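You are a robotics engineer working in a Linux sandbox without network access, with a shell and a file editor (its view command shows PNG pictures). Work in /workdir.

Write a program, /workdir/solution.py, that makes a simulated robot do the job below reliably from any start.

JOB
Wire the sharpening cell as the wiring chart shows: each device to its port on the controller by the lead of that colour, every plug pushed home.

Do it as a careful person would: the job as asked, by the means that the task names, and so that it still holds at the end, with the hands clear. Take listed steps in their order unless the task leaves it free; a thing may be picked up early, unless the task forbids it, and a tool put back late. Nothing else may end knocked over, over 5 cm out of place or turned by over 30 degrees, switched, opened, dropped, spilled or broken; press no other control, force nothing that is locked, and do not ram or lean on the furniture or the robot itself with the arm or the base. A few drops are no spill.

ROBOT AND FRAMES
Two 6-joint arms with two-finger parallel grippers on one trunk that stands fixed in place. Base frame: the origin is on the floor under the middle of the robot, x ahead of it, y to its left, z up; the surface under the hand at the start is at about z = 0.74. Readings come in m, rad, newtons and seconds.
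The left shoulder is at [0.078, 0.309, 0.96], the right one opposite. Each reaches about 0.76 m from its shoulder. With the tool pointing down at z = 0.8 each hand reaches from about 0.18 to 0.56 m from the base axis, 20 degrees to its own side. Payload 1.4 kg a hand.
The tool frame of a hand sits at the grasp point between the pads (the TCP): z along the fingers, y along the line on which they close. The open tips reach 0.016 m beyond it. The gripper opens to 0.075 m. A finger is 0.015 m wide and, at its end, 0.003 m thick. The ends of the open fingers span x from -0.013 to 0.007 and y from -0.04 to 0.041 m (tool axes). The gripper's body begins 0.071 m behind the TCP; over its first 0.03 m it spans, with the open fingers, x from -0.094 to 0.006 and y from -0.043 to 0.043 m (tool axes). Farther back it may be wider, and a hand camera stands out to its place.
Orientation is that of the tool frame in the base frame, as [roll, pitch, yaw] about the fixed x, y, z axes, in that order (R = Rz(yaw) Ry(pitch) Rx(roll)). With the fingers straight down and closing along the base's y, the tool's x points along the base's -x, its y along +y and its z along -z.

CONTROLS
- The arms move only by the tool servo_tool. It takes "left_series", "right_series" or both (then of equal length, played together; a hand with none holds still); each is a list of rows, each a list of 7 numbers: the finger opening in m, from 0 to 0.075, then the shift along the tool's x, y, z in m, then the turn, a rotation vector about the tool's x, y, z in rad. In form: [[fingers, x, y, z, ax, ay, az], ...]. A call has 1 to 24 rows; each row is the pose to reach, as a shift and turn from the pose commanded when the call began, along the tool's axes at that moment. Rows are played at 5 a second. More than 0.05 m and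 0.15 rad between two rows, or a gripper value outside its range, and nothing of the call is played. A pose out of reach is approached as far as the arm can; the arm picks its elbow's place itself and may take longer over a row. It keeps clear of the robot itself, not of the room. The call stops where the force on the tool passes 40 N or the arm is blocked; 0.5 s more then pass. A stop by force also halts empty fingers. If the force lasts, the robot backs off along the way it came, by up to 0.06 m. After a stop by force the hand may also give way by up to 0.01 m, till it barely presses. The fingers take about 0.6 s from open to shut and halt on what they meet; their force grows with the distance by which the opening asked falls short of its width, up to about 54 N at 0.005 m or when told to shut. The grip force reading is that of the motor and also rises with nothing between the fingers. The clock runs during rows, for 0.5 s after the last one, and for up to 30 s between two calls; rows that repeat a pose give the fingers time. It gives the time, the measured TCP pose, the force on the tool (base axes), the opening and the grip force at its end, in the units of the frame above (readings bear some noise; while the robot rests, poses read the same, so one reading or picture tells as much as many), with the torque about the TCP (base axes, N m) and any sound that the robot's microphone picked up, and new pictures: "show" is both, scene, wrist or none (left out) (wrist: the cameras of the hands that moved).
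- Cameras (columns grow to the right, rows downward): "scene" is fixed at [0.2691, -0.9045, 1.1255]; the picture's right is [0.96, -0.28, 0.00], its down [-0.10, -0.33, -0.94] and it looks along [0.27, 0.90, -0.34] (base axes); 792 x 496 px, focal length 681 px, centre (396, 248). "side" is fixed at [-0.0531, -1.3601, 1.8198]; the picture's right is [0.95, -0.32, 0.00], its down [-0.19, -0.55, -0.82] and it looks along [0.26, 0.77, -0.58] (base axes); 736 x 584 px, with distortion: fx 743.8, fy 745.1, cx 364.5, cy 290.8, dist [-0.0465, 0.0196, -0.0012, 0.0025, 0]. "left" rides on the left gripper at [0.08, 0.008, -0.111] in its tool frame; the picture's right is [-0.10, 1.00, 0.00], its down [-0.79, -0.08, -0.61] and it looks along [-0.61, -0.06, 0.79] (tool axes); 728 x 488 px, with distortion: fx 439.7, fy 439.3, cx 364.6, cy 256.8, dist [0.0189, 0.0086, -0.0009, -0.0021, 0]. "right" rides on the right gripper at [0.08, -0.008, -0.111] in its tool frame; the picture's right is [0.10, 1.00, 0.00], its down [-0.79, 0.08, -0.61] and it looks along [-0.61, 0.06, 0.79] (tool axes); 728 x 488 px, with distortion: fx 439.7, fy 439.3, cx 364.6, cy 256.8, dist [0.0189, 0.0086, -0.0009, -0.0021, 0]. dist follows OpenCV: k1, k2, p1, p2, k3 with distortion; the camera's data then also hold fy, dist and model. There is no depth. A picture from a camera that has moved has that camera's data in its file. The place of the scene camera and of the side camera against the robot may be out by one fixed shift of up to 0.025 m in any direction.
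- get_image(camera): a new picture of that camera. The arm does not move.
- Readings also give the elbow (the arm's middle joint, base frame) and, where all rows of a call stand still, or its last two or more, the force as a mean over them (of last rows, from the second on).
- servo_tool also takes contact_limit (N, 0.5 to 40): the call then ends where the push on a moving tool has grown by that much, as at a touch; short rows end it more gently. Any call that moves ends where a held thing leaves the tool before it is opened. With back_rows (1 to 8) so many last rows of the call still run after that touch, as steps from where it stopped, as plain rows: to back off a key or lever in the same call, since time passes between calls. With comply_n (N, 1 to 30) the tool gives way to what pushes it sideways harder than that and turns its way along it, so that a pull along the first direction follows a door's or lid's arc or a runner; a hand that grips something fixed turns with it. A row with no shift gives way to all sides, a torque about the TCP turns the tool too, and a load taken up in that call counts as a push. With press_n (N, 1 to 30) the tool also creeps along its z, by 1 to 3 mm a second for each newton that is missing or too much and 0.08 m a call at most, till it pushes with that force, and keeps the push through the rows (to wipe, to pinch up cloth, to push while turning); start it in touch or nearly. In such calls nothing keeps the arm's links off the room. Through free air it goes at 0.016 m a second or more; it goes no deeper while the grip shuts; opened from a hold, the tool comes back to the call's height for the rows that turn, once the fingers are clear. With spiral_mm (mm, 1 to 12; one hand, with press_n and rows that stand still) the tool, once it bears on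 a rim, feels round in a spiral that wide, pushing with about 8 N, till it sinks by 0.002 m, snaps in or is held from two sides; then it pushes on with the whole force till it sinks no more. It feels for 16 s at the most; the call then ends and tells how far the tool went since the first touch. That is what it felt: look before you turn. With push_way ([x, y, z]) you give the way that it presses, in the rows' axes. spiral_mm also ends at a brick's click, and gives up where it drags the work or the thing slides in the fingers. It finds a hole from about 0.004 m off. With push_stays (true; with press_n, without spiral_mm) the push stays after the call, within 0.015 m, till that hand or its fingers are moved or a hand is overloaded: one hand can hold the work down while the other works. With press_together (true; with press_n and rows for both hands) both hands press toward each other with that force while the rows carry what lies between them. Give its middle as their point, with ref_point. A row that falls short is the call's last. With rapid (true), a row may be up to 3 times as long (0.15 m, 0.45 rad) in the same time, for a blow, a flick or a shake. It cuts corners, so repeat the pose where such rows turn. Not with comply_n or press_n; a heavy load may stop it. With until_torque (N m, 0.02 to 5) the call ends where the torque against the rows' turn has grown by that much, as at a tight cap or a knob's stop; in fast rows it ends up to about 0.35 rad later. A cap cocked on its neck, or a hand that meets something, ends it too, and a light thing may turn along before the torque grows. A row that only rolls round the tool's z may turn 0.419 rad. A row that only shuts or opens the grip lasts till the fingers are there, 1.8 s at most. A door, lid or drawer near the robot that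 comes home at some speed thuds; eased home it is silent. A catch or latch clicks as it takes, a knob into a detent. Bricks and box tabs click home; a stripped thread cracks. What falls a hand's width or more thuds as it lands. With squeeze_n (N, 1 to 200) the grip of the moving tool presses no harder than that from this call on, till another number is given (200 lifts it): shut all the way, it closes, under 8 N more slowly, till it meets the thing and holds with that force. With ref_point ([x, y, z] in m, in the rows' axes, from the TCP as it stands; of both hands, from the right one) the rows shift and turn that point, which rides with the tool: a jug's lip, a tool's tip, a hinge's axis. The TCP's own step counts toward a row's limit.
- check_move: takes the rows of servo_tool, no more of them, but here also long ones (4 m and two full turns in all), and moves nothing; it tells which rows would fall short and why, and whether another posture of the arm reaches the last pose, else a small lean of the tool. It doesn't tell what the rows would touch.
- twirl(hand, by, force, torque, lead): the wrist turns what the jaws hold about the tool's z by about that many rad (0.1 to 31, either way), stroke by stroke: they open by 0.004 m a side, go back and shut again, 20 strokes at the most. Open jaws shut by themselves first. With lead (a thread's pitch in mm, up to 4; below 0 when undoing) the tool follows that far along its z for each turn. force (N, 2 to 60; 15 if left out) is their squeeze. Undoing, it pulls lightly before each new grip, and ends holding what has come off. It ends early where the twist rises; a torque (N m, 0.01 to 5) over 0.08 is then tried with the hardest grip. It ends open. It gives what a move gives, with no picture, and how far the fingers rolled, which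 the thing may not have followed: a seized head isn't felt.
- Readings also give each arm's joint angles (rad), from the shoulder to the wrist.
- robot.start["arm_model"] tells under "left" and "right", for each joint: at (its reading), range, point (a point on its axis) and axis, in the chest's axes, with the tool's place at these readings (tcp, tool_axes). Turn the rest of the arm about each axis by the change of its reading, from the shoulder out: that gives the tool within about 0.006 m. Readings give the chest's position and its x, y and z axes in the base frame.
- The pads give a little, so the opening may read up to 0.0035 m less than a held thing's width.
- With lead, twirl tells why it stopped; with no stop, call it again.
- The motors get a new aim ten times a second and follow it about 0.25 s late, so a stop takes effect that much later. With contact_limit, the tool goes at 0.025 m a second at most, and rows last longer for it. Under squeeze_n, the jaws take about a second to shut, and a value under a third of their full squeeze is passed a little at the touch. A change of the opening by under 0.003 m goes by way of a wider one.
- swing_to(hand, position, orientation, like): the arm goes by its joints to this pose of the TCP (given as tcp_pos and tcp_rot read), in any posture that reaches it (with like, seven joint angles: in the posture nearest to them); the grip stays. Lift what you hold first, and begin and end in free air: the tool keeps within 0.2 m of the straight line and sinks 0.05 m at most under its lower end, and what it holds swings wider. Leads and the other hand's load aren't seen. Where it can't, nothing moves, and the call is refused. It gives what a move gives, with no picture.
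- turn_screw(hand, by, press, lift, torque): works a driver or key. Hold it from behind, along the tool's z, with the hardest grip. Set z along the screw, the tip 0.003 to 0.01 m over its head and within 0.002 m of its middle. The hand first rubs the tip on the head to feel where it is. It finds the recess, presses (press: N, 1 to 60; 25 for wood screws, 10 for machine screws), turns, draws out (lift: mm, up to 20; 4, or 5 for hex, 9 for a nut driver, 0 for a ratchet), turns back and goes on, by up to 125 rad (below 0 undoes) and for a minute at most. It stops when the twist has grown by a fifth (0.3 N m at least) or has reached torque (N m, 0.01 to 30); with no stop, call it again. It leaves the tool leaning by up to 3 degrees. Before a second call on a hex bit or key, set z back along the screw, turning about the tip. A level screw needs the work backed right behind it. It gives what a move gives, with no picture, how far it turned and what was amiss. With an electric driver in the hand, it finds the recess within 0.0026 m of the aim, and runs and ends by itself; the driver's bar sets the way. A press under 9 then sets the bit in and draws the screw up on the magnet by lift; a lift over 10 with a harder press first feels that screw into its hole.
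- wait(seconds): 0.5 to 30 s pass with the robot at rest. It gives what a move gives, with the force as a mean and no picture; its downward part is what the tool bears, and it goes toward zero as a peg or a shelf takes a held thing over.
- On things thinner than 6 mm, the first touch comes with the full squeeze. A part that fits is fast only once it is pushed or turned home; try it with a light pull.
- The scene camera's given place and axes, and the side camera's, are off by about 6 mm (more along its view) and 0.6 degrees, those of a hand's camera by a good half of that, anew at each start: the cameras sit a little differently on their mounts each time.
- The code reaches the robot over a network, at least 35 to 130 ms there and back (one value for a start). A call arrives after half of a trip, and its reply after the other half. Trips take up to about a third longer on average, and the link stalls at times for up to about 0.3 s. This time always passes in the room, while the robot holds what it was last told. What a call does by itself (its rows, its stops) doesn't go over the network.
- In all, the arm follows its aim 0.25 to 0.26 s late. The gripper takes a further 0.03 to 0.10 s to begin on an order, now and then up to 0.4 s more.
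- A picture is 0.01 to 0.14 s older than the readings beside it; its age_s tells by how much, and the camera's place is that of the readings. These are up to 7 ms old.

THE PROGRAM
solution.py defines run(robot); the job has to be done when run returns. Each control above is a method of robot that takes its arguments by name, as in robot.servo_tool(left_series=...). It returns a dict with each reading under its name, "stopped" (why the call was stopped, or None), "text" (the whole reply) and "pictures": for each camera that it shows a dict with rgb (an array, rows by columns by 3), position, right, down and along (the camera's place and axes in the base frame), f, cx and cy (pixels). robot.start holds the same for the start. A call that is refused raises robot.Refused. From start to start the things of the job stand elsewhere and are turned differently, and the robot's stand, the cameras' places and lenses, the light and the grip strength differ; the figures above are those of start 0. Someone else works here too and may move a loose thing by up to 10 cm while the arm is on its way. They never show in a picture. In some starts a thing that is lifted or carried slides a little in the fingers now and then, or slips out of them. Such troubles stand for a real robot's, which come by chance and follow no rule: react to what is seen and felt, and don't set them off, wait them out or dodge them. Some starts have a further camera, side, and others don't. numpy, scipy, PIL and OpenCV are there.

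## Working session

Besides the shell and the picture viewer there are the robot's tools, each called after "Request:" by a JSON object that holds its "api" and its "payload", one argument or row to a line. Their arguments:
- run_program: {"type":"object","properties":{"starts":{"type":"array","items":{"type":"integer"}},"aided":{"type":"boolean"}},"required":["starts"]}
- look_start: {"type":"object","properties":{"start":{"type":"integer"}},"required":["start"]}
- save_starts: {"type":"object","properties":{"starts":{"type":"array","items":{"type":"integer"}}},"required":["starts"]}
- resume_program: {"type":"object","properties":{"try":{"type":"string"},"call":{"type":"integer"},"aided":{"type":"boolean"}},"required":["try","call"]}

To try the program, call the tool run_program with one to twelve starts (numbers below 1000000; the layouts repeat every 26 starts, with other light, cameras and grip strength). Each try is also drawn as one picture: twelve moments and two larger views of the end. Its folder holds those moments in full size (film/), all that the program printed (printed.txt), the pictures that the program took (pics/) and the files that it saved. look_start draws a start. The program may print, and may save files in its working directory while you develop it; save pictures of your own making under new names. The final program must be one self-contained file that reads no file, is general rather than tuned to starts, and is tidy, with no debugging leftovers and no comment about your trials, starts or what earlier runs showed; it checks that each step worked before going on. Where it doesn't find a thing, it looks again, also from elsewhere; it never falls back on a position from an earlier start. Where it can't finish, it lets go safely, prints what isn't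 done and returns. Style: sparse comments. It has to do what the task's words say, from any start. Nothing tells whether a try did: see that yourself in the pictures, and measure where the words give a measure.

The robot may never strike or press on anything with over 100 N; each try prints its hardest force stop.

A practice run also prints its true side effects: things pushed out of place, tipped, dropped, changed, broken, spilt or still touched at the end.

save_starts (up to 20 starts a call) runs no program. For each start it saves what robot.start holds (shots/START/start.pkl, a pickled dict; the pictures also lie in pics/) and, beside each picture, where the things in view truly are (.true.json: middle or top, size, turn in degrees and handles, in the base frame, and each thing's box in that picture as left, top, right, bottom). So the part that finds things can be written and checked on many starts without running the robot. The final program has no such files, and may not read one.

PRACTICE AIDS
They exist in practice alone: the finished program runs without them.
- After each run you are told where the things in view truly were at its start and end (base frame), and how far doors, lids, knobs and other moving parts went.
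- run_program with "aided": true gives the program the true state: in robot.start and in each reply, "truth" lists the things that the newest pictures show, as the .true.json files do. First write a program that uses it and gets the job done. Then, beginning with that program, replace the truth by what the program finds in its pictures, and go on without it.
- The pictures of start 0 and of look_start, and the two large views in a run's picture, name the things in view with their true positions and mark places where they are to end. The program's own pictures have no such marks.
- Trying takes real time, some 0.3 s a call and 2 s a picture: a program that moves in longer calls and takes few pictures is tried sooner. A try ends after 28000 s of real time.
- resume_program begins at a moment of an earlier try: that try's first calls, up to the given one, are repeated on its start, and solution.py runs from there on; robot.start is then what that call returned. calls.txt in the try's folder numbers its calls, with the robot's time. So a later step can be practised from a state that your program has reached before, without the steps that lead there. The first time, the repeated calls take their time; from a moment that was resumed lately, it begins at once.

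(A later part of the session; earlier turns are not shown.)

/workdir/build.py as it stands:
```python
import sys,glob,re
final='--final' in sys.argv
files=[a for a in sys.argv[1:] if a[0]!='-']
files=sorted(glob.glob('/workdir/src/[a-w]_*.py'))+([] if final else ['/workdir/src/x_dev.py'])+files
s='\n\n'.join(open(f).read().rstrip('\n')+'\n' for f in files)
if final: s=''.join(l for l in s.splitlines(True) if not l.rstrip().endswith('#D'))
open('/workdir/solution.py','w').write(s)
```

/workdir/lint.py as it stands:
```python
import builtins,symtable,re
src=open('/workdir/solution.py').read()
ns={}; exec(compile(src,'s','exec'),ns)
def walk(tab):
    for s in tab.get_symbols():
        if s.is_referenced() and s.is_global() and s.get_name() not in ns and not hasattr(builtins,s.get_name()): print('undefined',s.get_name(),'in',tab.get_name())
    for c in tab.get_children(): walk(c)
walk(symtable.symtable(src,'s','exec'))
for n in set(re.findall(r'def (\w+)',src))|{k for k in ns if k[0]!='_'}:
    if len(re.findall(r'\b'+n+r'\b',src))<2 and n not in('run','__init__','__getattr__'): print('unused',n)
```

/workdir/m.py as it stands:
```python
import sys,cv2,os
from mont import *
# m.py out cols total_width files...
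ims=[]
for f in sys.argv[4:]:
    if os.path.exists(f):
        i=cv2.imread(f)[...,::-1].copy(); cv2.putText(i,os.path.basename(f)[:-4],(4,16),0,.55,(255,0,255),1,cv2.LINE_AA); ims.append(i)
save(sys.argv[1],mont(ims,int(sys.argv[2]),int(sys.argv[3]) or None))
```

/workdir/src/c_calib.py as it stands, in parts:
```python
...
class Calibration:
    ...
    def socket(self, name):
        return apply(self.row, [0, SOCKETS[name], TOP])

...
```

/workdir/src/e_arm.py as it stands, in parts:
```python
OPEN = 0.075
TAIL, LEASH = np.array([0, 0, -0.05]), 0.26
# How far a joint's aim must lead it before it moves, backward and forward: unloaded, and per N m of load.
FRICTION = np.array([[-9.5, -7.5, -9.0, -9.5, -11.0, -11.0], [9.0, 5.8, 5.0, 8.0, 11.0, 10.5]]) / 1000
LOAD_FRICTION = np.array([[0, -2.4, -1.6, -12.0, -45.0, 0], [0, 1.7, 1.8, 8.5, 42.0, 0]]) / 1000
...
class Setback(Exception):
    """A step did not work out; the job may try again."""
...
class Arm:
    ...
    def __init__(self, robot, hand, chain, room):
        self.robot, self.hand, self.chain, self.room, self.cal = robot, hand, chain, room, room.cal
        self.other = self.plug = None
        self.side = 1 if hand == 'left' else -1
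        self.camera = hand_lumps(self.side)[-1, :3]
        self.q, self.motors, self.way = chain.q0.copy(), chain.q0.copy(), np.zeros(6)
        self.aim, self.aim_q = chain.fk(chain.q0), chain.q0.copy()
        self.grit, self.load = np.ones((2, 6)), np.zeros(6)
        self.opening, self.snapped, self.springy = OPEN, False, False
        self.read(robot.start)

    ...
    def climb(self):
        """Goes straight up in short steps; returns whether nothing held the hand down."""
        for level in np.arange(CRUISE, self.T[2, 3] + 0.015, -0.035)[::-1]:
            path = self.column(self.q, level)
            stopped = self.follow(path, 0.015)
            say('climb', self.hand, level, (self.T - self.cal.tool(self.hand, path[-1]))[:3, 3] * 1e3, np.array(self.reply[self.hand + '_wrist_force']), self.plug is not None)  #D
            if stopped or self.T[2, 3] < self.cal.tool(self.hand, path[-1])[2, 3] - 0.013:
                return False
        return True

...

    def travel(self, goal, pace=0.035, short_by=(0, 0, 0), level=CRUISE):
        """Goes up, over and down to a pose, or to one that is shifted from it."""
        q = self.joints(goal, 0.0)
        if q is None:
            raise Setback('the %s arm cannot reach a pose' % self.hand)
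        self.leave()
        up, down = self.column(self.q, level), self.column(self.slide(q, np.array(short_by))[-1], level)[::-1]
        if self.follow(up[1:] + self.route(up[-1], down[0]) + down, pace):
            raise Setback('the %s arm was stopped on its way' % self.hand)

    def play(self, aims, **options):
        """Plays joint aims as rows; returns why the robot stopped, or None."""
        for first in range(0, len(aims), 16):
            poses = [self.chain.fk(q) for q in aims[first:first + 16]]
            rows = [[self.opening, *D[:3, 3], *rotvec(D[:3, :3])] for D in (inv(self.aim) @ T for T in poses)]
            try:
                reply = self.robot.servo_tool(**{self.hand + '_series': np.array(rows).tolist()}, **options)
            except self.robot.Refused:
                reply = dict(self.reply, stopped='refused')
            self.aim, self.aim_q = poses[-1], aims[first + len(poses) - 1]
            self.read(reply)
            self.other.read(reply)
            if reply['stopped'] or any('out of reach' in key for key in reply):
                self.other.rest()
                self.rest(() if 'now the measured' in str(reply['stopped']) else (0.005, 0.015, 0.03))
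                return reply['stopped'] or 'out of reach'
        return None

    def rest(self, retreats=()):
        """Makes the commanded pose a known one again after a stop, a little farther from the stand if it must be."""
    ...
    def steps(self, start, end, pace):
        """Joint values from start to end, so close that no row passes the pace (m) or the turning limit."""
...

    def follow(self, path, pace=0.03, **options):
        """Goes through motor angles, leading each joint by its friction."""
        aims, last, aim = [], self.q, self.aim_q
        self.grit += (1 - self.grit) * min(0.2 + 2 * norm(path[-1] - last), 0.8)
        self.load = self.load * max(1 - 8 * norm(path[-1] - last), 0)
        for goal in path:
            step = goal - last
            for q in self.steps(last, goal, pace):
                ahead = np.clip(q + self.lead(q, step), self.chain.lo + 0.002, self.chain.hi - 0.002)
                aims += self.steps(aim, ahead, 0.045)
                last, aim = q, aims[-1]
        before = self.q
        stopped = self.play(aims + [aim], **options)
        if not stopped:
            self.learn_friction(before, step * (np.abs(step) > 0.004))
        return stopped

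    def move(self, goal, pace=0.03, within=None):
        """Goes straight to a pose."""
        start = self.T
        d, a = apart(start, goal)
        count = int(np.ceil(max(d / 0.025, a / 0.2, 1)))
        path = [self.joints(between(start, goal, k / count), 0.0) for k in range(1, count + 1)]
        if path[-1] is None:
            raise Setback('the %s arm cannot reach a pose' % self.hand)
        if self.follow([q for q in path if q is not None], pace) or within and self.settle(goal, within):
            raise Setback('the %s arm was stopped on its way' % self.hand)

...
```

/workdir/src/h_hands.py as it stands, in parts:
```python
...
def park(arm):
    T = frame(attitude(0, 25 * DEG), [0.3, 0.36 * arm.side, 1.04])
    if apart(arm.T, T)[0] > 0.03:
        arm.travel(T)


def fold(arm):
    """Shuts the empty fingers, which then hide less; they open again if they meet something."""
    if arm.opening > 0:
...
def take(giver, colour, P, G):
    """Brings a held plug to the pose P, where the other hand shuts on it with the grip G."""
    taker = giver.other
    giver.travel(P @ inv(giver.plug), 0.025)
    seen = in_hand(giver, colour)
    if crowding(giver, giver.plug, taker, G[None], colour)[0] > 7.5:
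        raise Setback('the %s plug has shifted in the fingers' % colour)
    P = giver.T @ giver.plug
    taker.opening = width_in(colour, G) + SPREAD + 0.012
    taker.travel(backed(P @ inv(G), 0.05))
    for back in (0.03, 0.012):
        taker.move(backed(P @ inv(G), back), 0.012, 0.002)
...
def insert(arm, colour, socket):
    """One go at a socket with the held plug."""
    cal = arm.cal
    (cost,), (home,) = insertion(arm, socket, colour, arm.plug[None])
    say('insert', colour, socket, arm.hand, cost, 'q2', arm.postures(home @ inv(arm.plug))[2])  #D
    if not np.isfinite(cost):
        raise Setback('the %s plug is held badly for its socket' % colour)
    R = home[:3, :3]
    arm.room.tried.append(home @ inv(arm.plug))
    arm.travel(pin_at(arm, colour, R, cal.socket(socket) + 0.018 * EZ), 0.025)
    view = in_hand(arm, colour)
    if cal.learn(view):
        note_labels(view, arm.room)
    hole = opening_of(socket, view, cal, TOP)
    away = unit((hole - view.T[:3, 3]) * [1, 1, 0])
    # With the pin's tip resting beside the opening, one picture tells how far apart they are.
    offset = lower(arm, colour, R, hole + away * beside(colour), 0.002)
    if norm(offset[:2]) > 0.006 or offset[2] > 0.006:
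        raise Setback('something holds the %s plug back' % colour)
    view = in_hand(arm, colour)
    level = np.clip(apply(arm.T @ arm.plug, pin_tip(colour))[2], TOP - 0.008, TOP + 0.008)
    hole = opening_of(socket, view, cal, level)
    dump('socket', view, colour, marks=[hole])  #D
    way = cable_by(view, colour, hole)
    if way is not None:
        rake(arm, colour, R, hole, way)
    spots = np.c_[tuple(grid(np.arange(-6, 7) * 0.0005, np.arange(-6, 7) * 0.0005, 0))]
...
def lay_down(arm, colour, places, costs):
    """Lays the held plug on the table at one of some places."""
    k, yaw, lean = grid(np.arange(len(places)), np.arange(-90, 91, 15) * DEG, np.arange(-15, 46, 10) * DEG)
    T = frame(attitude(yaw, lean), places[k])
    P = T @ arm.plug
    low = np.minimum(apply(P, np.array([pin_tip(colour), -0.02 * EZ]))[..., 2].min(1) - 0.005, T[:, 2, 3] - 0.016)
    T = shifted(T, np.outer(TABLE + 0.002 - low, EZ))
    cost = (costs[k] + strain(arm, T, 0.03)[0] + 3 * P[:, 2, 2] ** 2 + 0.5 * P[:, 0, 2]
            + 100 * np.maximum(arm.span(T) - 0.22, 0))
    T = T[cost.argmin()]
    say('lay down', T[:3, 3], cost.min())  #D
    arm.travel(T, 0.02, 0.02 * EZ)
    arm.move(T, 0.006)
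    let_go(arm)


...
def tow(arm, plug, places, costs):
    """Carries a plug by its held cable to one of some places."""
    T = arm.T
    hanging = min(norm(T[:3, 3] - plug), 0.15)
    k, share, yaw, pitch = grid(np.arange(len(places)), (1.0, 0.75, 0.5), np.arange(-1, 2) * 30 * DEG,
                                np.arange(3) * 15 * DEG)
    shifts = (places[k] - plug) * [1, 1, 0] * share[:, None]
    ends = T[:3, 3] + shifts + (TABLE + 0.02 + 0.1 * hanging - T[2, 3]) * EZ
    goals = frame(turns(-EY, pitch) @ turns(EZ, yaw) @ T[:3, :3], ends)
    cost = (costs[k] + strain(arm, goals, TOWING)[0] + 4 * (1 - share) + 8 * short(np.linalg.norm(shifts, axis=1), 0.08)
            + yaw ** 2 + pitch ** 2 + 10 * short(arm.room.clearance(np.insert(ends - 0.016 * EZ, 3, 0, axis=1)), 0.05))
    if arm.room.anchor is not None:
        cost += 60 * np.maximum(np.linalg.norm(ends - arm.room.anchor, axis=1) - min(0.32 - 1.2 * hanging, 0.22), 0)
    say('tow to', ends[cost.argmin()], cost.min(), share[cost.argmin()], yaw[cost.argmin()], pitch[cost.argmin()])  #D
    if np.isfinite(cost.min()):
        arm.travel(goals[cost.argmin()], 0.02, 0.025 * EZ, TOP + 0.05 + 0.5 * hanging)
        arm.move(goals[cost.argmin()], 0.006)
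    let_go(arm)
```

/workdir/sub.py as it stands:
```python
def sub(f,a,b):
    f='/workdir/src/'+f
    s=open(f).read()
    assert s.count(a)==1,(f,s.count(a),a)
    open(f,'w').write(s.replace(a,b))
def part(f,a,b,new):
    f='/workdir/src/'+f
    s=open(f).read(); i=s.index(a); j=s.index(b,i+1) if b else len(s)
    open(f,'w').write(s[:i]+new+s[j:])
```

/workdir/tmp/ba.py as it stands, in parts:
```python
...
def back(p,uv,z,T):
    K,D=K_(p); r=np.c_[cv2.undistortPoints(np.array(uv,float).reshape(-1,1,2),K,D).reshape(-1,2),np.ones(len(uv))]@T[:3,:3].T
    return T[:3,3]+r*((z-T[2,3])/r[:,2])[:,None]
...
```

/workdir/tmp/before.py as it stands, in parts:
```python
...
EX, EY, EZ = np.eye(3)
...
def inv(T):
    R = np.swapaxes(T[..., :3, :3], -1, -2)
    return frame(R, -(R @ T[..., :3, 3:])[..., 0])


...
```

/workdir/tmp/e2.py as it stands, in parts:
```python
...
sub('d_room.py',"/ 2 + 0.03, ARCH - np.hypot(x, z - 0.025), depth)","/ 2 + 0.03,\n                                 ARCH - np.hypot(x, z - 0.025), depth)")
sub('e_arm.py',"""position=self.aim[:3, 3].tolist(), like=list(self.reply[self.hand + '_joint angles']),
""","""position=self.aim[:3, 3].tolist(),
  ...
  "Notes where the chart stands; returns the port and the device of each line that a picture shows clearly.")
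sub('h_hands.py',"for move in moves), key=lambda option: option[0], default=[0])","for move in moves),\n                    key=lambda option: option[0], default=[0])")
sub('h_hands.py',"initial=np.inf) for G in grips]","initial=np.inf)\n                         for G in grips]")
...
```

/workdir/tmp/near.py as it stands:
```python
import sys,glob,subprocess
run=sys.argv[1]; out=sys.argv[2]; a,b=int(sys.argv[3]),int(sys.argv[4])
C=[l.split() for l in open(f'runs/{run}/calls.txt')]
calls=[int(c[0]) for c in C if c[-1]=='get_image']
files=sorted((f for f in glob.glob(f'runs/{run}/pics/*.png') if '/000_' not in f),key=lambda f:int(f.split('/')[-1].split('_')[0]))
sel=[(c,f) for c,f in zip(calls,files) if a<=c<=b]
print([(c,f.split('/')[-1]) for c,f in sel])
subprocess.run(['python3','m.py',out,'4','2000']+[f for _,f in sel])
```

```bash
cd /workdir && cat src/f_plan.py
```

```text
FRONT, REAR = 0.002, 0.008
SPREAD, RELEASE, TOWING = 0.012, 0.007, 0.024


def turn_between(A, B):
    return np.arccos(np.clip(((A[..., :3, :3] * B[..., :3, :3]).sum((-1, -2)) - 1) / 2, -1, 1))


def width_in(colour, H):
    """How wide a plug is between the pads."""
    return 2 * (np.abs(H[..., 1, :2]) @ (np.array(PLUGS[colour][0][:2]) - BEVEL) + BEVEL)


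def pin_tip(colour):
    half, pin, _ = PLUGS[colour]
    return EZ * (half[2] + pin)


def beside(colour):
    """How far beyond a socket's middle the pin is first set down."""
    return 0.009 + PLUGS[colour][2]


def effort(arm, q):
    """How near many postures come to the joints' limits and to the arm's full length."""
    margin = arm.chain.margin(q)
    return np.where(margin > 0.04, 3 * short(margin, 0.25) + 3 * short(q[:, 2] - arm.chain.lo[2], 0.6), np.inf)


def strain(arm, T, opening):
    """How awkward it is for an arm to work at each pose, by its joints, the things around and earlier failures."""
    q = arm.postures(T)
    cost = effort(arm, q) + 3 * short(arm.chain.margin(arm.postures(shifted(T, 0.03 * EZ))), 0.1)
    ok = np.isfinite(cost) & arm.admitted(np.nan_to_num(q))
    balls = hand_balls(arm.side, round(opening, 3))
    want = np.clip(0.004 + 0.15 * (0.016 - balls[:, 2]), 0, 0.018)
    balls = placed(T[ok], balls)
    free = (np.minimum(arm.room.clearance(balls), balls[..., 2] - balls[..., 3] - TABLE) / want)[:, 12:].min(1)
    cost[ok] += np.where(free > 0.2, 6 * short(free, 1), np.inf)
    for other in arm.room.tried:
        cost += 3 * short(turn_between(T, other) + 30 * np.linalg.norm(T[:, :3, 3] - other[:3, 3], axis=1), 1.2)
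    return np.where(ok, cost, np.inf), q


def seated(cal, socket, colour, yaw):
    return frame(turns(EZ, yaw) @ DOWN, cal.socket(socket) + [0, 0, PLUGS[colour][0][2]])


def insertion(arm, socket, colour, grips):
    """For each grip: how awkward it is at best to put the plug in a socket, and the plug's pose when home."""
    k, yaw = grid(np.arange(len(grips)), np.array([-90, 90] if colour == 'blue' else range(0, 360, 10)) * DEG)
    P, H = seated(arm.cal, socket, colour, yaw), grips[k]
    T = P @ inv(H)
    camera = apply(T, arm.camera)
    away = (P[:, :3, 3] - camera) * [1, 1, 0]
    first = shifted(T, beside(colour) * away / np.linalg.norm(away, axis=1, keepdims=True) + PLUGS[colour][1] * EZ)
    width = 2 * PLUGS[colour][0][1]
    cost, q = strain(arm, T, width + RELEASE)
    cost = np.maximum(cost, strain(arm, first, width)[0])
    phi = np.arctan2(H[:, 0, 2], H[:, 2, 2])
    cost[(np.abs(phi - 22 * DEG) > 28 * DEG) | (((PAD - H[:, :3, 3]) * H[:, :3, 2]).sum(1) > 0.003)] = np.inf
    ok = np.flatnonzero(np.isfinite(cost))
    for force, price in ((11, np.inf), (15, 4), (20, 1)) if len(ok) else ():
        aims = arm.bent(q[ok], apply(H[ok], pin_tip(colour)), force)
        cost[ok[~arm.admitted(aims) | (arm.chain.margin(aims) < 0.01)]] += price
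    cost += ((phi - 22 * DEG) / 0.26) ** 2 + 0.5 * np.nan_to_num(q[:, 4] - np.pi / 2) ** 2 + 0.3 * (1 + T[:, 0, 0])
    cost += 80 * np.maximum(arm.room.under_arch(camera), 0)
    if arm.room.anchor is not None:
        cost += 2.5 * np.maximum(T[:, :3, 0] @ unit((arm.room.anchor - P[0, :3, 3]) * [1, 1, 0]), 0) ** 2
    if arm.room.bow is not None:
        cost += 1.5 * (1 - P[:, :3, :3] @ arm.room.bow[0] @ arm.room.bow[1])
    best = cost.reshape(len(grips), -1).argmin(1) + np.searchsorted(k, np.arange(len(grips)))
    return cost[best], P[best]


def rear_grips(colour):
    """The grips from which a plug can be pushed home, and what speaks against each."""
    phi, psi, depth = grid(np.arange(10, 41, 5) * DEG, np.arange(4) * np.pi / 2, (REAR, REAR - 0.002))
    return held(phi, psi, depth - PLUGS[colour][0][2]), 500 * (REAR - depth)


def front_grips(colour):
    """The grips that leave a plug's rear free for the other hand, and what speaks against each."""
    phi, psi = grid(np.array([105, 120, -165, -150, -135, -120, -105, -90]) * DEG, np.arange(4) * np.pi / 2)
    return held(phi, psi, PLUGS[colour][0][2] - FRONT), end_on(phi)


def end_on(phi):
    """The cost of holding a plug so that the hand's camera looks along it."""
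    return 1.5 * np.cos(phi + 33 * DEG) ** 6


def picking(arm, plug, colour, front):
    """The best way for an arm to take a loose plug by its front or its rear: cost, tool pose and opening.

    The fingers may stand a little askew to the plug, as it turns when they shut.
    """
    half, P = PLUGS[colour][0], plug.pose
    phi, psi, skew = grid(np.arange(-175, 181, 5) * DEG, np.arange(24) * 15 * DEG, np.arange(-2, 3) * 13 * DEG)
    if front:
        cost = np.where(phi > 0, np.maximum(118 - phi / DEG, 0) / 10,
                        np.hypot(1, np.maximum(phi / DEG + 77, 0) / 8)) ** 2
    else:
        cost = (np.maximum(phi / DEG - 108, 0) / 11) ** 2 + (np.maximum(-76 - phi / DEG, 0) / 6) ** 2
        cost += np.where((np.abs(phi / DEG - 25) < 16) & (np.abs(np.sin(2 * psi)) < 0.1), 0, 3.5)
        # Only a plug that stands up is held well enough from behind to go straight into a socket.
        cost[(np.abs(phi / DEG - 22) < 40) & (P[2, 2] > -0.7)] = np.inf
    R = P[:3, :3] @ turns(-EZ, psi) @ turns(EX, skew) @ turns(-EY, phi)
    keep = (R[:, 2, 2] < -0.5) & (np.abs(R[:, 2, 1]) < 0.42) & (cost < 14)
    if not keep.any():
        return np.inf, None, None
    cost, phi, psi, skew, R = (a[keep] for a in (cost, phi, psi, skew, R))
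    T = frame(R, apply(P, EZ * (half[2] - FRONT if front else 0.006 - half[2])) - R @ PAD)
    opening = width_in(colour, inv(T) @ P) + SPREAD + 0.016 * np.abs(skew)

    def fingers(xs, outward, z):
        x, way, out = grid(xs, (-1, 1), outward)
        y = way * (opening[:, None] / 2 + out)
        return apply(T, np.stack(np.broadcast_arrays(x, y, z), -1))

    lift = np.maximum(arm.room.level(P[:3, 3]) - 0.0007 - fingers((-0.003, 0.006), (0.002,), 0.016)[..., 2].min(1), 0)
    T = shifted(T, np.outer(lift, EZ))
    cost += (strain(arm, T, 2 * half[1] + SPREAD)[0] + end_on(phi) + (lift / 0.004) ** 2
             + np.where(lift > 0.007, np.inf, 0) + 1.5 * np.sin(2 * psi) ** 2 + (skew / 0.27) ** 2
             + (R[:, 2, 1] / 0.28) ** 2 + (np.arcsin(R[:, 2, 0]) + 10 * DEG) ** 2 / 0.8 ** 2
             + 3 * blocked(P[:3, 3] + 0 * T[:, :3, 3], apply(T, arm.camera), arm.room.blocks(), 0.0)
             + 12 * clutter(plug, colour, fingers((-0.005, 0, 0.005), (-0.004, -0.001, 0.002), 0.013)))
    jaws = np.c_[tuple(grid((-0.01, -0.003, 0.004), np.arange(-2, 3) * 0.007, np.arange(-4, 2) * 0.005))]
    ok = np.isfinite(cost)
    cost[ok] += 4.5 * np.minimum(25 * overlain(plug, arm.room.laid(colour), apply(T[ok], jaws)), 1)
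    best = cost.argmin()
    if ok.any(): say('    overlain', overlain(plug, arm.room.laid(colour), apply(T[[best]], jaws)), (overlain(plug, arm.room.laid(colour), apply(T[ok], jaws)) > 0.02).mean())  #D
    return cost[best], T[best], opening[best]


def free_places(middle, others):
    """Places on the table at which a plug is easy to pick up, and what speaks against each."""
    dx, dy = grid((0.14, 0.17, 0.2), np.arange(-4, 5) * 0.035)
    places = np.c_[middle[0] + dx, middle[1] + dy, TABLE + 0 * dx]
    cost = 7 * np.linalg.norm(places[:, :2] - [0.45, 0], axis=1)
    if len(others):
        cost += 4 * short(cKDTree(others).query(places)[0], 0.07)
    return places, cost


def towing(arm, cable, others, plug):
    """The best way for an arm to take a lead by its cable, near the plug: the cost and the tool's pose."""
    tree, places, yaws, costs = cKDTree(cable), [], [], []
    for point in cable[::len(cable) // 120 + 1]:
        near = cable[tree.query_ball_point(point, 0.016)]
        spread, axes = np.linalg.eigh(np.cov(near.T, bias=True))
        place = near[np.linalg.norm(near - point, axis=1) < 0.008].mean(0)
        places.append(place)
        yaws.append(np.arctan2(axes[1, 2], axes[0, 2]))
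        costs.append(6 * spread[1] / (spread[2] + 1e-9) + 100 * short(spread[2], 0.006 ** 2) + (axes[2, 2] / 0.5) ** 2
                     + ((norm(place - plug) - 0.04) / 0.06) ** 2
                     + (0 if arm.room.anchor is None else 100 * short(norm(place - arm.room.anchor), 0.12)))
    k, turn, lean = grid(np.arange(len(places)), np.array([-20, 0, 20, 160, 180, 200]) * DEG,
                         np.arange(-2, 4) * 12 * DEG)
    R = attitude(np.array(yaws)[k] + turn, lean)
    T = frame(R, np.array(places)[k] - R @ [0.001, 0, 0.005])
    tips = apply(T, np.c_[tuple(grid((-0.003, 0.006), (-0.5 * TOWING, 0, 0.5 * TOWING), 0.016))])
    floor = np.array([arm.room.level(place) for place in places])[k]
    lift = np.maximum(floor - 0.0015 - tips[..., 2].min(1), 0)
    T, tips = shifted(T, np.outer(lift, EZ)), tips + np.outer(lift, EZ)[:, None]
    beside = arm.room.clearance(np.insert(tips + 0.012 * EZ, 3, 0, axis=2)).min(1)
    cost = (np.array(costs)[k] + strain(arm, T, TOWING)[0] + 3 * np.sin(turn) ** 2 + 2 * lean ** 2
            + 30 * short(beside, 0.009))
    if len(others):
        cost += 12 * short(cKDTree(others).query(np.concatenate([tips, tips + 0.02 * EZ], 1))[0].min(1), 0.012)
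    return cost.min(), T[cost.argmin()]


def crowding(giver, H, taker, grips, colour):
    """For each grip of the taker: how tight it is between the two hands while the plug changes hands."""
    cost = []
    for G in grips:
        worst = np.inf
        for open_giver, open_taker, back_giver, back_taker in ((0, 0, 0, 0), (0, 0.5, 0, 0), (0, 1, 0, 0),
                                                               (0, 1, 0, 0.01), (0, 1, 0, 0.025),
                                                               (1, 0, 0, 0), (1, 0, 0.012, 0)):
            a = hand_balls(giver.side, round(width_in(colour, H) + open_giver * SPREAD, 4), True)
            b = hand_balls(taker.side, round(width_in(colour, G) + open_taker * SPREAD, 4), True)
            want = 0.004 + 0.07 * (0.032 - a[:, 2, None] - b[:, 2])
            worst = min(worst, (gaps(placed(backed(np.eye(4), back_giver), a),
                                     placed(backed(H @ inv(G), back_taker), b)) / want).min())
        bodies = min(gaps(placed(backed(np.eye(4), back), hand_lumps(giver.side)[2:]),
                          placed(backed(H @ inv(G), 0.03 - back), hand_lumps(taker.side)[2:])).min()
                     for back in (0, 0.03))
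        cost.append(8 * short(worst, 1) + 6 * short(bodies, 0.025) + 2 * (G[1, :3] @ H[1, :3]) ** 2
                    if worst > 0.1 else np.inf)
    return np.array(cost)


def meeting(giver, taker, grips, costs, homes, spot, anchor, shun):
    """Where two hands best meet to pass a plug: the cost, the plug's pose and the taker's grip.

    homes are the plug's later poses by each grip, spot is where the plug had best be, anchor is a point
    that its cable passes, and shun holds poses and grips that did not work.
    """
    rng = np.random.default_rng(len(shun))
    usable = np.flatnonzero(np.isfinite(costs) & (costs < costs.min() + 4))
    if not len(usable):
        return np.inf, None, None
    k = rng.choice(usable, 16000)
    P = frame(Rot.random(len(k), random_state=rng).as_matrix(),
              rng.uniform([0.33, -0.2, 0.89], [0.52, 0.2, 0.97], (len(k), 3)))
    for spread in (0.25, 0.12, 0.06, 0):
        poses = P @ inv(giver.plug), P @ inv(grips[k])
        qa, qb = giver.postures(poses[0]), taker.postures(poses[1])
        cost = costs[k] + effort(giver, qa) + 2 * effort(taker, qb)
        ok = np.flatnonzero(np.isfinite(cost))
        back = [arm.postures(backed(T[ok], 0.05)) for arm, T in zip((giver, taker), poses)]
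        fine = np.flatnonzero(np.minimum(giver.chain.margin(back[0]), taker.chain.margin(back[1])) > 0.05)[:1500]
        if not len(fine):
            return np.inf, None, None
        ok = ok[fine]
        P, k, cost, across = P[ok], k[ok], cost[ok], poses[1][ok, :3, 0]
        a, b = giver.lumps(qa[ok])[1], taker.lumps(qb[ok])[1]
        both = np.concatenate([a[:, :10], b[:, :10]], 1)
        d = np.min([gaps(a, b), gaps(giver.lumps(back[0][fine])[1], b), gaps(a, taker.lumps(back[1][fine])[1])], axis=0)
        d[:, :6, :6] = np.inf
        free = np.minimum(giver.room.clearance(both).min(1), d.min((1, 2)) - 0.015)
        span = np.linalg.norm(anchor - apply(P, TAIL), axis=1)
        bend = (anchor - apply(P, TAIL)) / span[:, None]
        cost += (8 * short(free, 0.05) + np.where(free < 0.015, np.inf, 0)
                 + 3 * short((both[..., 2] - both[..., 3]).min(1) - TOP, 0.13)
                 + ((P[:, :3, 3] - spot) ** 2).sum(1) / 0.15 ** 2
                 + np.maximum(span - 0.2, 0) ** 2 / (0.05 if giver.room.anchor is None else 0.03) ** 2
                 + 0.5 * (1 + (bend * P[:, :3, 2]).sum(1)) + 0.5 * (1 + ((bend - 0.5 * EZ) * across).sum(1))
                 + 0.15 * turn_between(P, giver.T @ giver.plug) ** 2)
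        if homes is not None:
            # The cable has to leave the fingers on the side away from the camera.
            sideways = bend - (bend * P[:, :3, 2]).sum(1, keepdims=True) * P[:, :3, 2]
            cost += 0.15 * turn_between(P, homes[k]) ** 2 + 4 * np.maximum((sideways * across).sum(1) + 0.15, 0) ** 2
        for Q, G in shun:
            cost += (4 * short(turn_between(P, Q) + 5 * np.linalg.norm(P[:, :3, 3] - Q[:3, 3], axis=1), 1.2)
                     + 2.5 * (grips[k, 1, :3] @ G[1, :3] > 0.9))
        best = np.argsort(cost)[:30]
        if spread:
            again = np.tile(best, 30)
            noise = rng.normal(size=(len(again), 6)) * spread * (np.arange(len(again)) >= len(best))[:, None]
            P = frame(Rot.from_rotvec(noise[:, :3]).as_matrix() @ P[again, :3, :3],
                      P[again, :3, 3] + 0.1 * noise[:, 3:])
            k = k[again]
    return cost[best[0]], P[best[0]], grips[k[best[0]]]


def viewpoint(arm, targets, distance, shun=(), slant=0.0):
    """A pose from which the hand camera sees some places clear of the fingers, after its cost.

    slant is the wanted angle from the vertical; shun holds lines of sight to differ from.
    """
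    yaw, lean, side = grid(np.arange(-90, 91, 15) * DEG, np.arange(-15, 46, 7.5) * DEG, np.arange(-2, 3) * 12 * DEG)
    mount, R = arm.cal.mount(arm.hand), attitude(yaw, lean, side)
    ray = R @ mount[:3, :3] @ unit([0, -0.3, 1])
    T = frame(R, np.mean(targets, axis=0) - distance * ray - R @ mount[:3, 3])
    T = shifted(T, -ray * (np.maximum(0.925 - T[:, 2, 3], 0) / np.maximum(-ray[:, 2], 0.3))[:, None])
    q = arm.postures(T)
    cost = 0.4 * effort(arm, q) + 2 * (np.arccos(-ray[:, 2]) - slant) ** 2 + 0.3 * side ** 2 + 0.1 * yaw ** 2
    for other in shun:
        cost += 5 * short(np.linalg.norm(ray - other, axis=1), 0.6)
    ok = np.isfinite(cost)
    if ok.any():
        cameras = T[ok] @ mount
        seen = apply(inv(cameras), targets)
        x, y = np.abs(seen[..., 0] / seen[..., 2]), seen[..., 1] / seen[..., 2]
        hidden = np.clip(np.max([x - 0.68, -0.47 - y, y + 0.2 - 1.2 * x, y - 0.2], axis=0) / 0.1, 0, 1)
        sight = targets + np.linspace(0.1, 0.6, 7)[:, None, None, None] * (cameras[:, None, :3, 3] - targets)
        hidden = np.maximum(hidden,
                            short(np.maximum(arm.room.clearance(np.insert(sight, 3, 0, axis=3)).min(0), 0), 0.015))
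        cost[ok] += 5 * hidden.mean(1) + np.where(arm.clearance(q[ok], alone=True) > 0.02, 0, np.inf)
    return cost.min(), T[cost.argmin()]
```

```bash
cd /workdir && python3 tmp/near.py 042_start1009 tmp/o1.png 50 145
```

```text
[]Traceback (most recent call last):
  File "/workdir/m.py", line 8, in <module>
    save(sys.argv[1],mont(ims,int(sys.argv[2]),int(sys.argv[3]) or None))
                     ~~~~^^^^^^^^^^^^^^^^^^^^^^^^^^^^^^^^^^^^^^^^^^^^^^^
  File "/workdir/mont.py", line 4, in mont
    H=max(i.shape[0] for i in ims);W=max(i.shape[1] for i in ims)
ValueError: max() iterable argument is empty
```

View /workdir/tmp/o1.png

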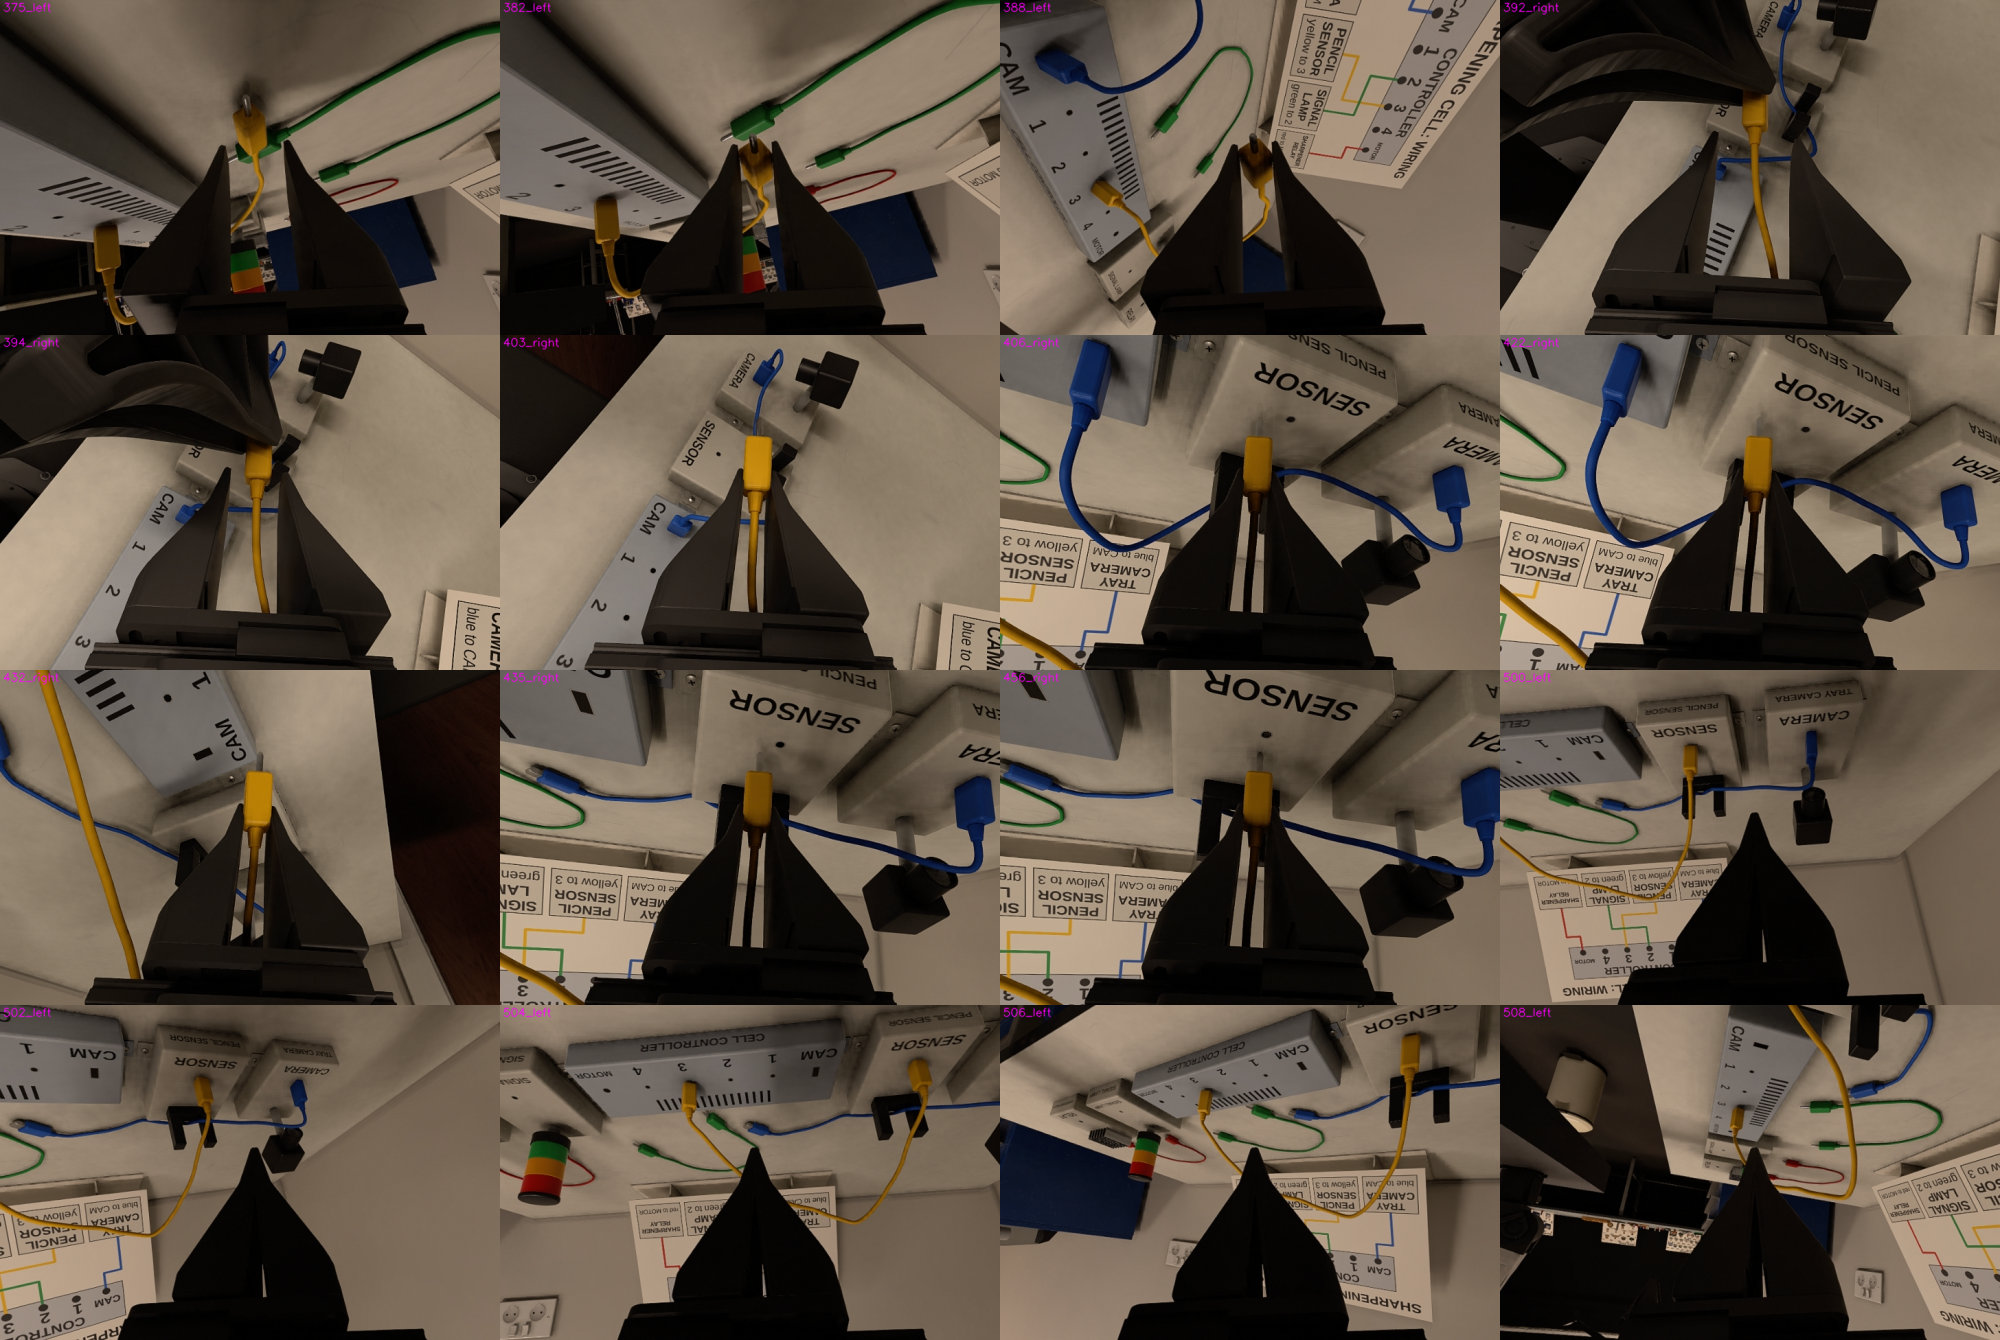

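```bash
cd /workdir && ls runs/042_start1009 | head -40 | tr '\n' ' '; echo; ls runs/042_start1009/pics 2>/dev/null | wc -l; sed -n 80,92p runs/042_start1009/calls.txt
```

```text
calls.txt d0004_survey.jpg d0006_survey.jpg d0008_survey.jpg d0010_survey.jpg d0012_survey.jpg d0014_survey.jpg d0017_survey.jpg d0019_survey.jpg d0021_survey.jpg d0023_survey.jpg d0025_survey.jpg d0027_survey.jpg d0031_over.jpg d0035_over.jpg d0037_find.jpg d0039_find.jpg d0041_hover.jpg d0046_low.jpg d0054_hand.jpg d0057_hand.jpg d0063_take.jpg d0071_take.jpg d0082_hand.jpg d0088_hand.jpg d0090_hand.jpg d0110_hand.jpg d0113_hand.jpg d0122_hand.jpg d0122_socket.jpg d0147_find.jpg d0150_find.jpg d0153_find.jpg d0159_tow.jpg d0162_tow.jpg d0165_tow.jpg d0168_tow.jpg d0184_find.jpg d0187_find.jpg d0193_tow.jpg 
0
80 146.0 s servo_tool
81 149.3 s servo_tool
82 149.4 s get_image
83 153.8 s servo_tool
84 155.3 s servo_tool
85 156.2 s swing_to
86 157.1 s swing_to
87 158.7 s servo_tool
88 158.9 s get_image
89 162.1 s servo_tool
90 162.3 s get_image
91 166.5 s servo_tool
92 167.6 s servo_tool
```

```bash
cd /workdir && R=runs/042_start1009; python3 m.py tmp/o2.png 4 1600 $R/d0039_find.jpg $R/d0082_hand.jpg $R/d0088_hand.jpg $R/d0090_hand.jpg $R/d0110_hand.jpg $R/d0113_hand.jpg $R/d0147_find.jpg $R/d0150_find.jpg; sed -n '/^  82 insert/,/^ 139/p' $R/log.txt | cut -c1-330; ls $R/film
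```

```text
  82 insert green 2 right 1.06 q2 1.16
  84    ! servo_tool stopped in row 5 (right hand): the force on the tool passed its limit at 40 N (the readings are from after the stop); the commanded pose is now the measured one {}
  86 ATTEMPT failed the right arm was stopped on its way 
  88 in hand right [phi 20.3 psi -90 s -8.9 off -0.3 y 0.3] -> [phi 20.3 psi -90 s -8.7 off -0.2 y 0.3] 0.92 0.012 
  88 insert green 2 right 2.01 q2 1.43
  90 in hand right [phi 20.3 psi -90 s -8.7 off -0.2 y 0.3] -> [phi 20.3 psi -90 s -8.6 off -0.3 y 0.3] 0.85 0.0121 
  90 hole True 17 (-2.7 1.6)
 108 lower -10.6,-1.7,3.6 -6.0,-1.7,1.8 8.1,0.0,0.6 -3.5,-3.1,-0.5 9.7,1.2,-0.2 12.0,-2.3,-1.3 12.0,-2.3,-1.2 11.9,-1.9,-1.3 12.0,-1.4,-1.5 11.9,-1.9,-1.6 12.2,-2.2,-1.6 12.4,-2.5,-1.6 12.3,-2.2,-1.7 load (0.0 0.0 0.0 -30.6 58.5 -22.9) 
 108 ATTEMPT failed something holds the green plug back 
 110 in hand right [phi 20.3 psi -90 s -8.6 off -0.3 y 0.3] -> [phi 20.3 psi -90 s -8.1 off -0.1 y 0.1] 0.89 0.0119 
 110 insert green 2 right 2.87 q2 0.98
 113 in hand right [phi 20.3 psi -90 s -8.1 off -0.1 y 0.1] -> [phi 20.3 psi -90 s -8.0 off -0.1 y 0.1] 0.92 0.0118 
 113 hole True 13 (0.0 2.4)
 121 lower 0.4,-0.9,2.9 -0.4,-0.1,0.7 -1.2,-0.1,-0.0 -0.4,0.1,-0.1 -0.1,0.1,-0.2 -0.2,0.1,-0.2 load (0.000 0.000 0.000 0.000 0.000 0.000) 
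 122 in hand right [phi 20.3 psi -90 s -8.0 off -0.1 y 0.1] -> [phi 20.3 psi -90 s -8.1 off -0.2 y 0.1] 0.88 0.0118 
 122 hole True 12 (-5.9 4.5)
 134 lower 0.1,-0.5,4.8 -0.3,-0.1,3.9 0.9,0.9,1.3 0.0,-0.3,-0.7 -0.5,-0.2,-3.4 -1.3,-0.5,-4.9 -0.6,-0.0,-5.2 -1.1,-0.5,-5.2 -0.6,-0.4,-5.2 load (0.000 0.000 0.000 0.000 0.000 0.000) 
 134 landed (-0.612 -0.365 0.000) away (-0.878 0.479 -0.000)
 136    ! servo_tool None {'heard': 'snap'}
 139 push 4:-8.4 8:-14.3 relaxed -12.91 True ls: cannot access 'runs/042_start1009/film': No such file or directory
```

View /workdir/tmp/o2.png

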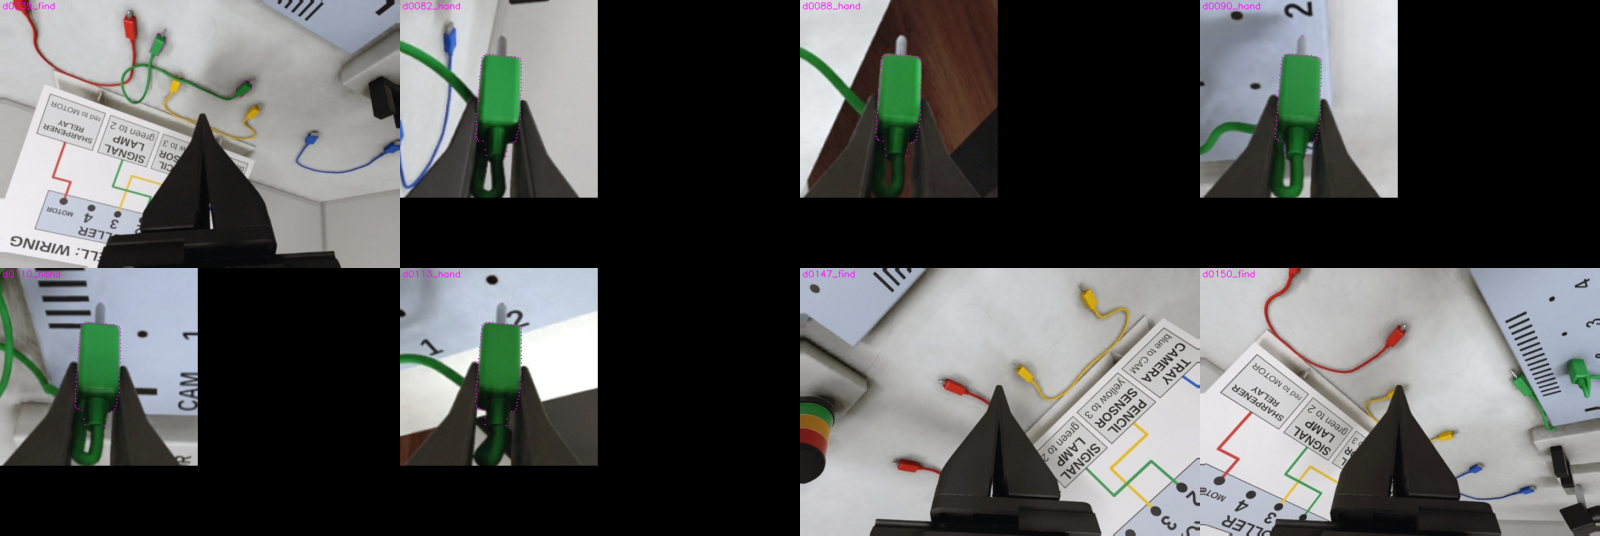

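```bash
cd /workdir && cat > tmp/ed47.py <<'E'
from sub import *
sub('e_arm.py',"""OPEN = 0.075
""","""OPEN = 0.075
# Metres a row: with an empty hand, with a lead in it, and once something has held the arm back.
BRISK, CARRY, CREEP = 0.03, 0.016, 0.008
""")
sub('e_arm.py',"self.opening, self.snapped, self.springy = OPEN, False, False","self.opening, self.snapped, self.springy, self.wary = OPEN, False, False, False")
sub('e_arm.py',"""[2, 3] - 0.013:
                return False""","""[2, 3] - 0.013:
                self.wary = True
                return False""")
sub('e_arm.py',"def travel(self, goal, pace=0.035,","def travel(self, goal, pace=BRISK,")
sub('e_arm.py',"""                self.other.rest()
""","""                self.wary = True
                self.other.rest()
""")
sub('e_arm.py',"def follow(self, path, pace=0.03, **options):","def follow(self, path, pace):")
sub('e_arm.py',"for q in self.steps(last, goal, pace):","for q in self.steps(last, goal, min(pace, CREEP) if self.wary else pace):")
sub('e_arm.py',"stopped = self.play(aims + [aim], **options)","stopped = self.play(aims + [aim])")
sub('e_arm.py',"def move(self, goal, pace=0.03, within=None):","def move(self, goal, pace, within=None):")
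sub('h_hands.py',"""        arm.travel(T)

""","""        arm.travel(T)
    if arm.wary: say('was wary', arm.hand)  #D
    arm.wary = False

""")
sub('h_hands.py',"giver.travel(P @ inv(giver.plug), 0.025)","giver.travel(P @ inv(giver.plug), CARRY)")
sub('h_hands.py',"cal.socket(socket) + 0.018 * EZ), 0.025)","cal.socket(socket) + 0.018 * EZ), CARRY)")
sub('h_hands.py',"""        raise Setback('something holds""","""        arm.wary = True
        raise Setback('something holds""")
sub('h_hands.py',"arm.travel(T, 0.02, 0.02 * EZ)","arm.travel(T, CARRY, 0.02 * EZ)")
sub('h_hands.py',"arm.travel(goals[cost.argmin()], 0.02, 0.025 * EZ","arm.travel(goals[cost.argmin()], CARRY, 0.025 * EZ")
E
PYTHONPATH=$PYTHONPATH:. python3 tmp/ed47.py; grep -n "\.move(\|\.follow(\|\.travel\b" src/*.py | cut -c1-170; diff -r src old/src_045 | grep -c '^[<>]'
```

```text
src/e_arm.py:168:            stopped = self.follow(path, 0.015)
src/e_arm.py:189:            self.follow(paths.reshape(len(R), -1, 6)[best], 0.012)
src/e_arm.py:205:        if self.follow(up[1:] + self.route(up[-1], down[0]) + down, pace):
src/e_arm.py:297:        if self.follow([q for q in path if q is not None], pace) or within and self.settle(goal, within):
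src/e_arm.py:301:        self.follow(self.slide(self.q, rise * EZ - back * self.T[:3, 2])[1:], pace)
src/h_hands.py:58:        arm.travel(T)
src/h_hands.py:89:        arm.travel(T, short_by=0.055 * up)
src/h_hands.py:97:            arm.travel(T, short_by=0.055 * up)
src/h_hands.py:98:        arm.move(shifted(T, 0.055 * up), 0.015)
src/h_hands.py:99:        arm.move(shifted(T, height * up), 0.012, 0.003)
src/h_hands.py:101:        arm.move(shifted(T, 0.018 * up), 0.012, 0.002)
src/h_hands.py:111:        arm.move(shifted(T, 0.01 * up), 0.006, 0.0015)
src/h_hands.py:112:        arm.move(T, 0.004)
src/h_hands.py:134:    arm.move(shifted(T, 0.004 * EZ), 0.01)
src/h_hands.py:158:    giver.travel(P @ inv(giver.plug), CARRY)
src/h_hands.py:164:    taker.travel(backed(P @ inv(G), 0.05))
src/h_hands.py:166:        taker.move(backed(P @ inv(G), back), 0.012, 0.002)
src/h_hands.py:179:    taker.move(P @ inv(G), 0.005, 0.001)
src/h_hands.py:241:    arm.move(T, 0.004)
src/h_hands.py:300:        arm.move(pin_at(arm, colour, R, start + 0.012 * EZ), 0.01)
src/h_hands.py:302:        arm.move(ends[cost.argmin()], 0.004)
src/h_hands.py:304:        arm.move(pin_at(arm, colour, R, hole + 0.012 * EZ), 0.01)
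src/h_hands.py:316:    arm.travel(pin_at(arm, colour, R, cal.socket(socket) + 0.018 * EZ), CARRY)
src/h_hands.py:370:    arm.follow(arm.column(arm.q, 0.92), 0.02)
src/h_hands.py:372:    arm.follow(arm.column(arm.q, 0.96), 0.01)
src/h_hands.py:386:    arm.travel(T, CARRY, 0.02 * EZ)
src/h_hands.py:387:    arm.move(T, 0.006)
src/h_hands.py:396:    arm.travel(T, 0.025, 0.025 * EZ)
src/h_hands.py:397:    arm.move(shifted(T, 0.015 * EZ), 0.01, 0.002)
src/h_hands.py:398:    arm.move(T, 0.005)
src/h_hands.py:422:        arm.travel(goals[cost.argmin()], CARRY, 0.025 * EZ, TOP + 0.05 + 0.5 * hanging)
src/h_hands.py:423:        arm.move(goals[cost.argmin()], 0.006)
src/i_job.py:37:        if not attempt(arm.travel, T):
src/i_job.py:83:            if attempt(arm.travel, T):
27
```

```bash
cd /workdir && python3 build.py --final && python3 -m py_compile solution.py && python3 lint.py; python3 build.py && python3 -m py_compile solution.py
```

```text
undefined i in top
undefined j in top
undefined k in top
undefined name in top
undefined y in top
undefined a in top
undefined z in top
```

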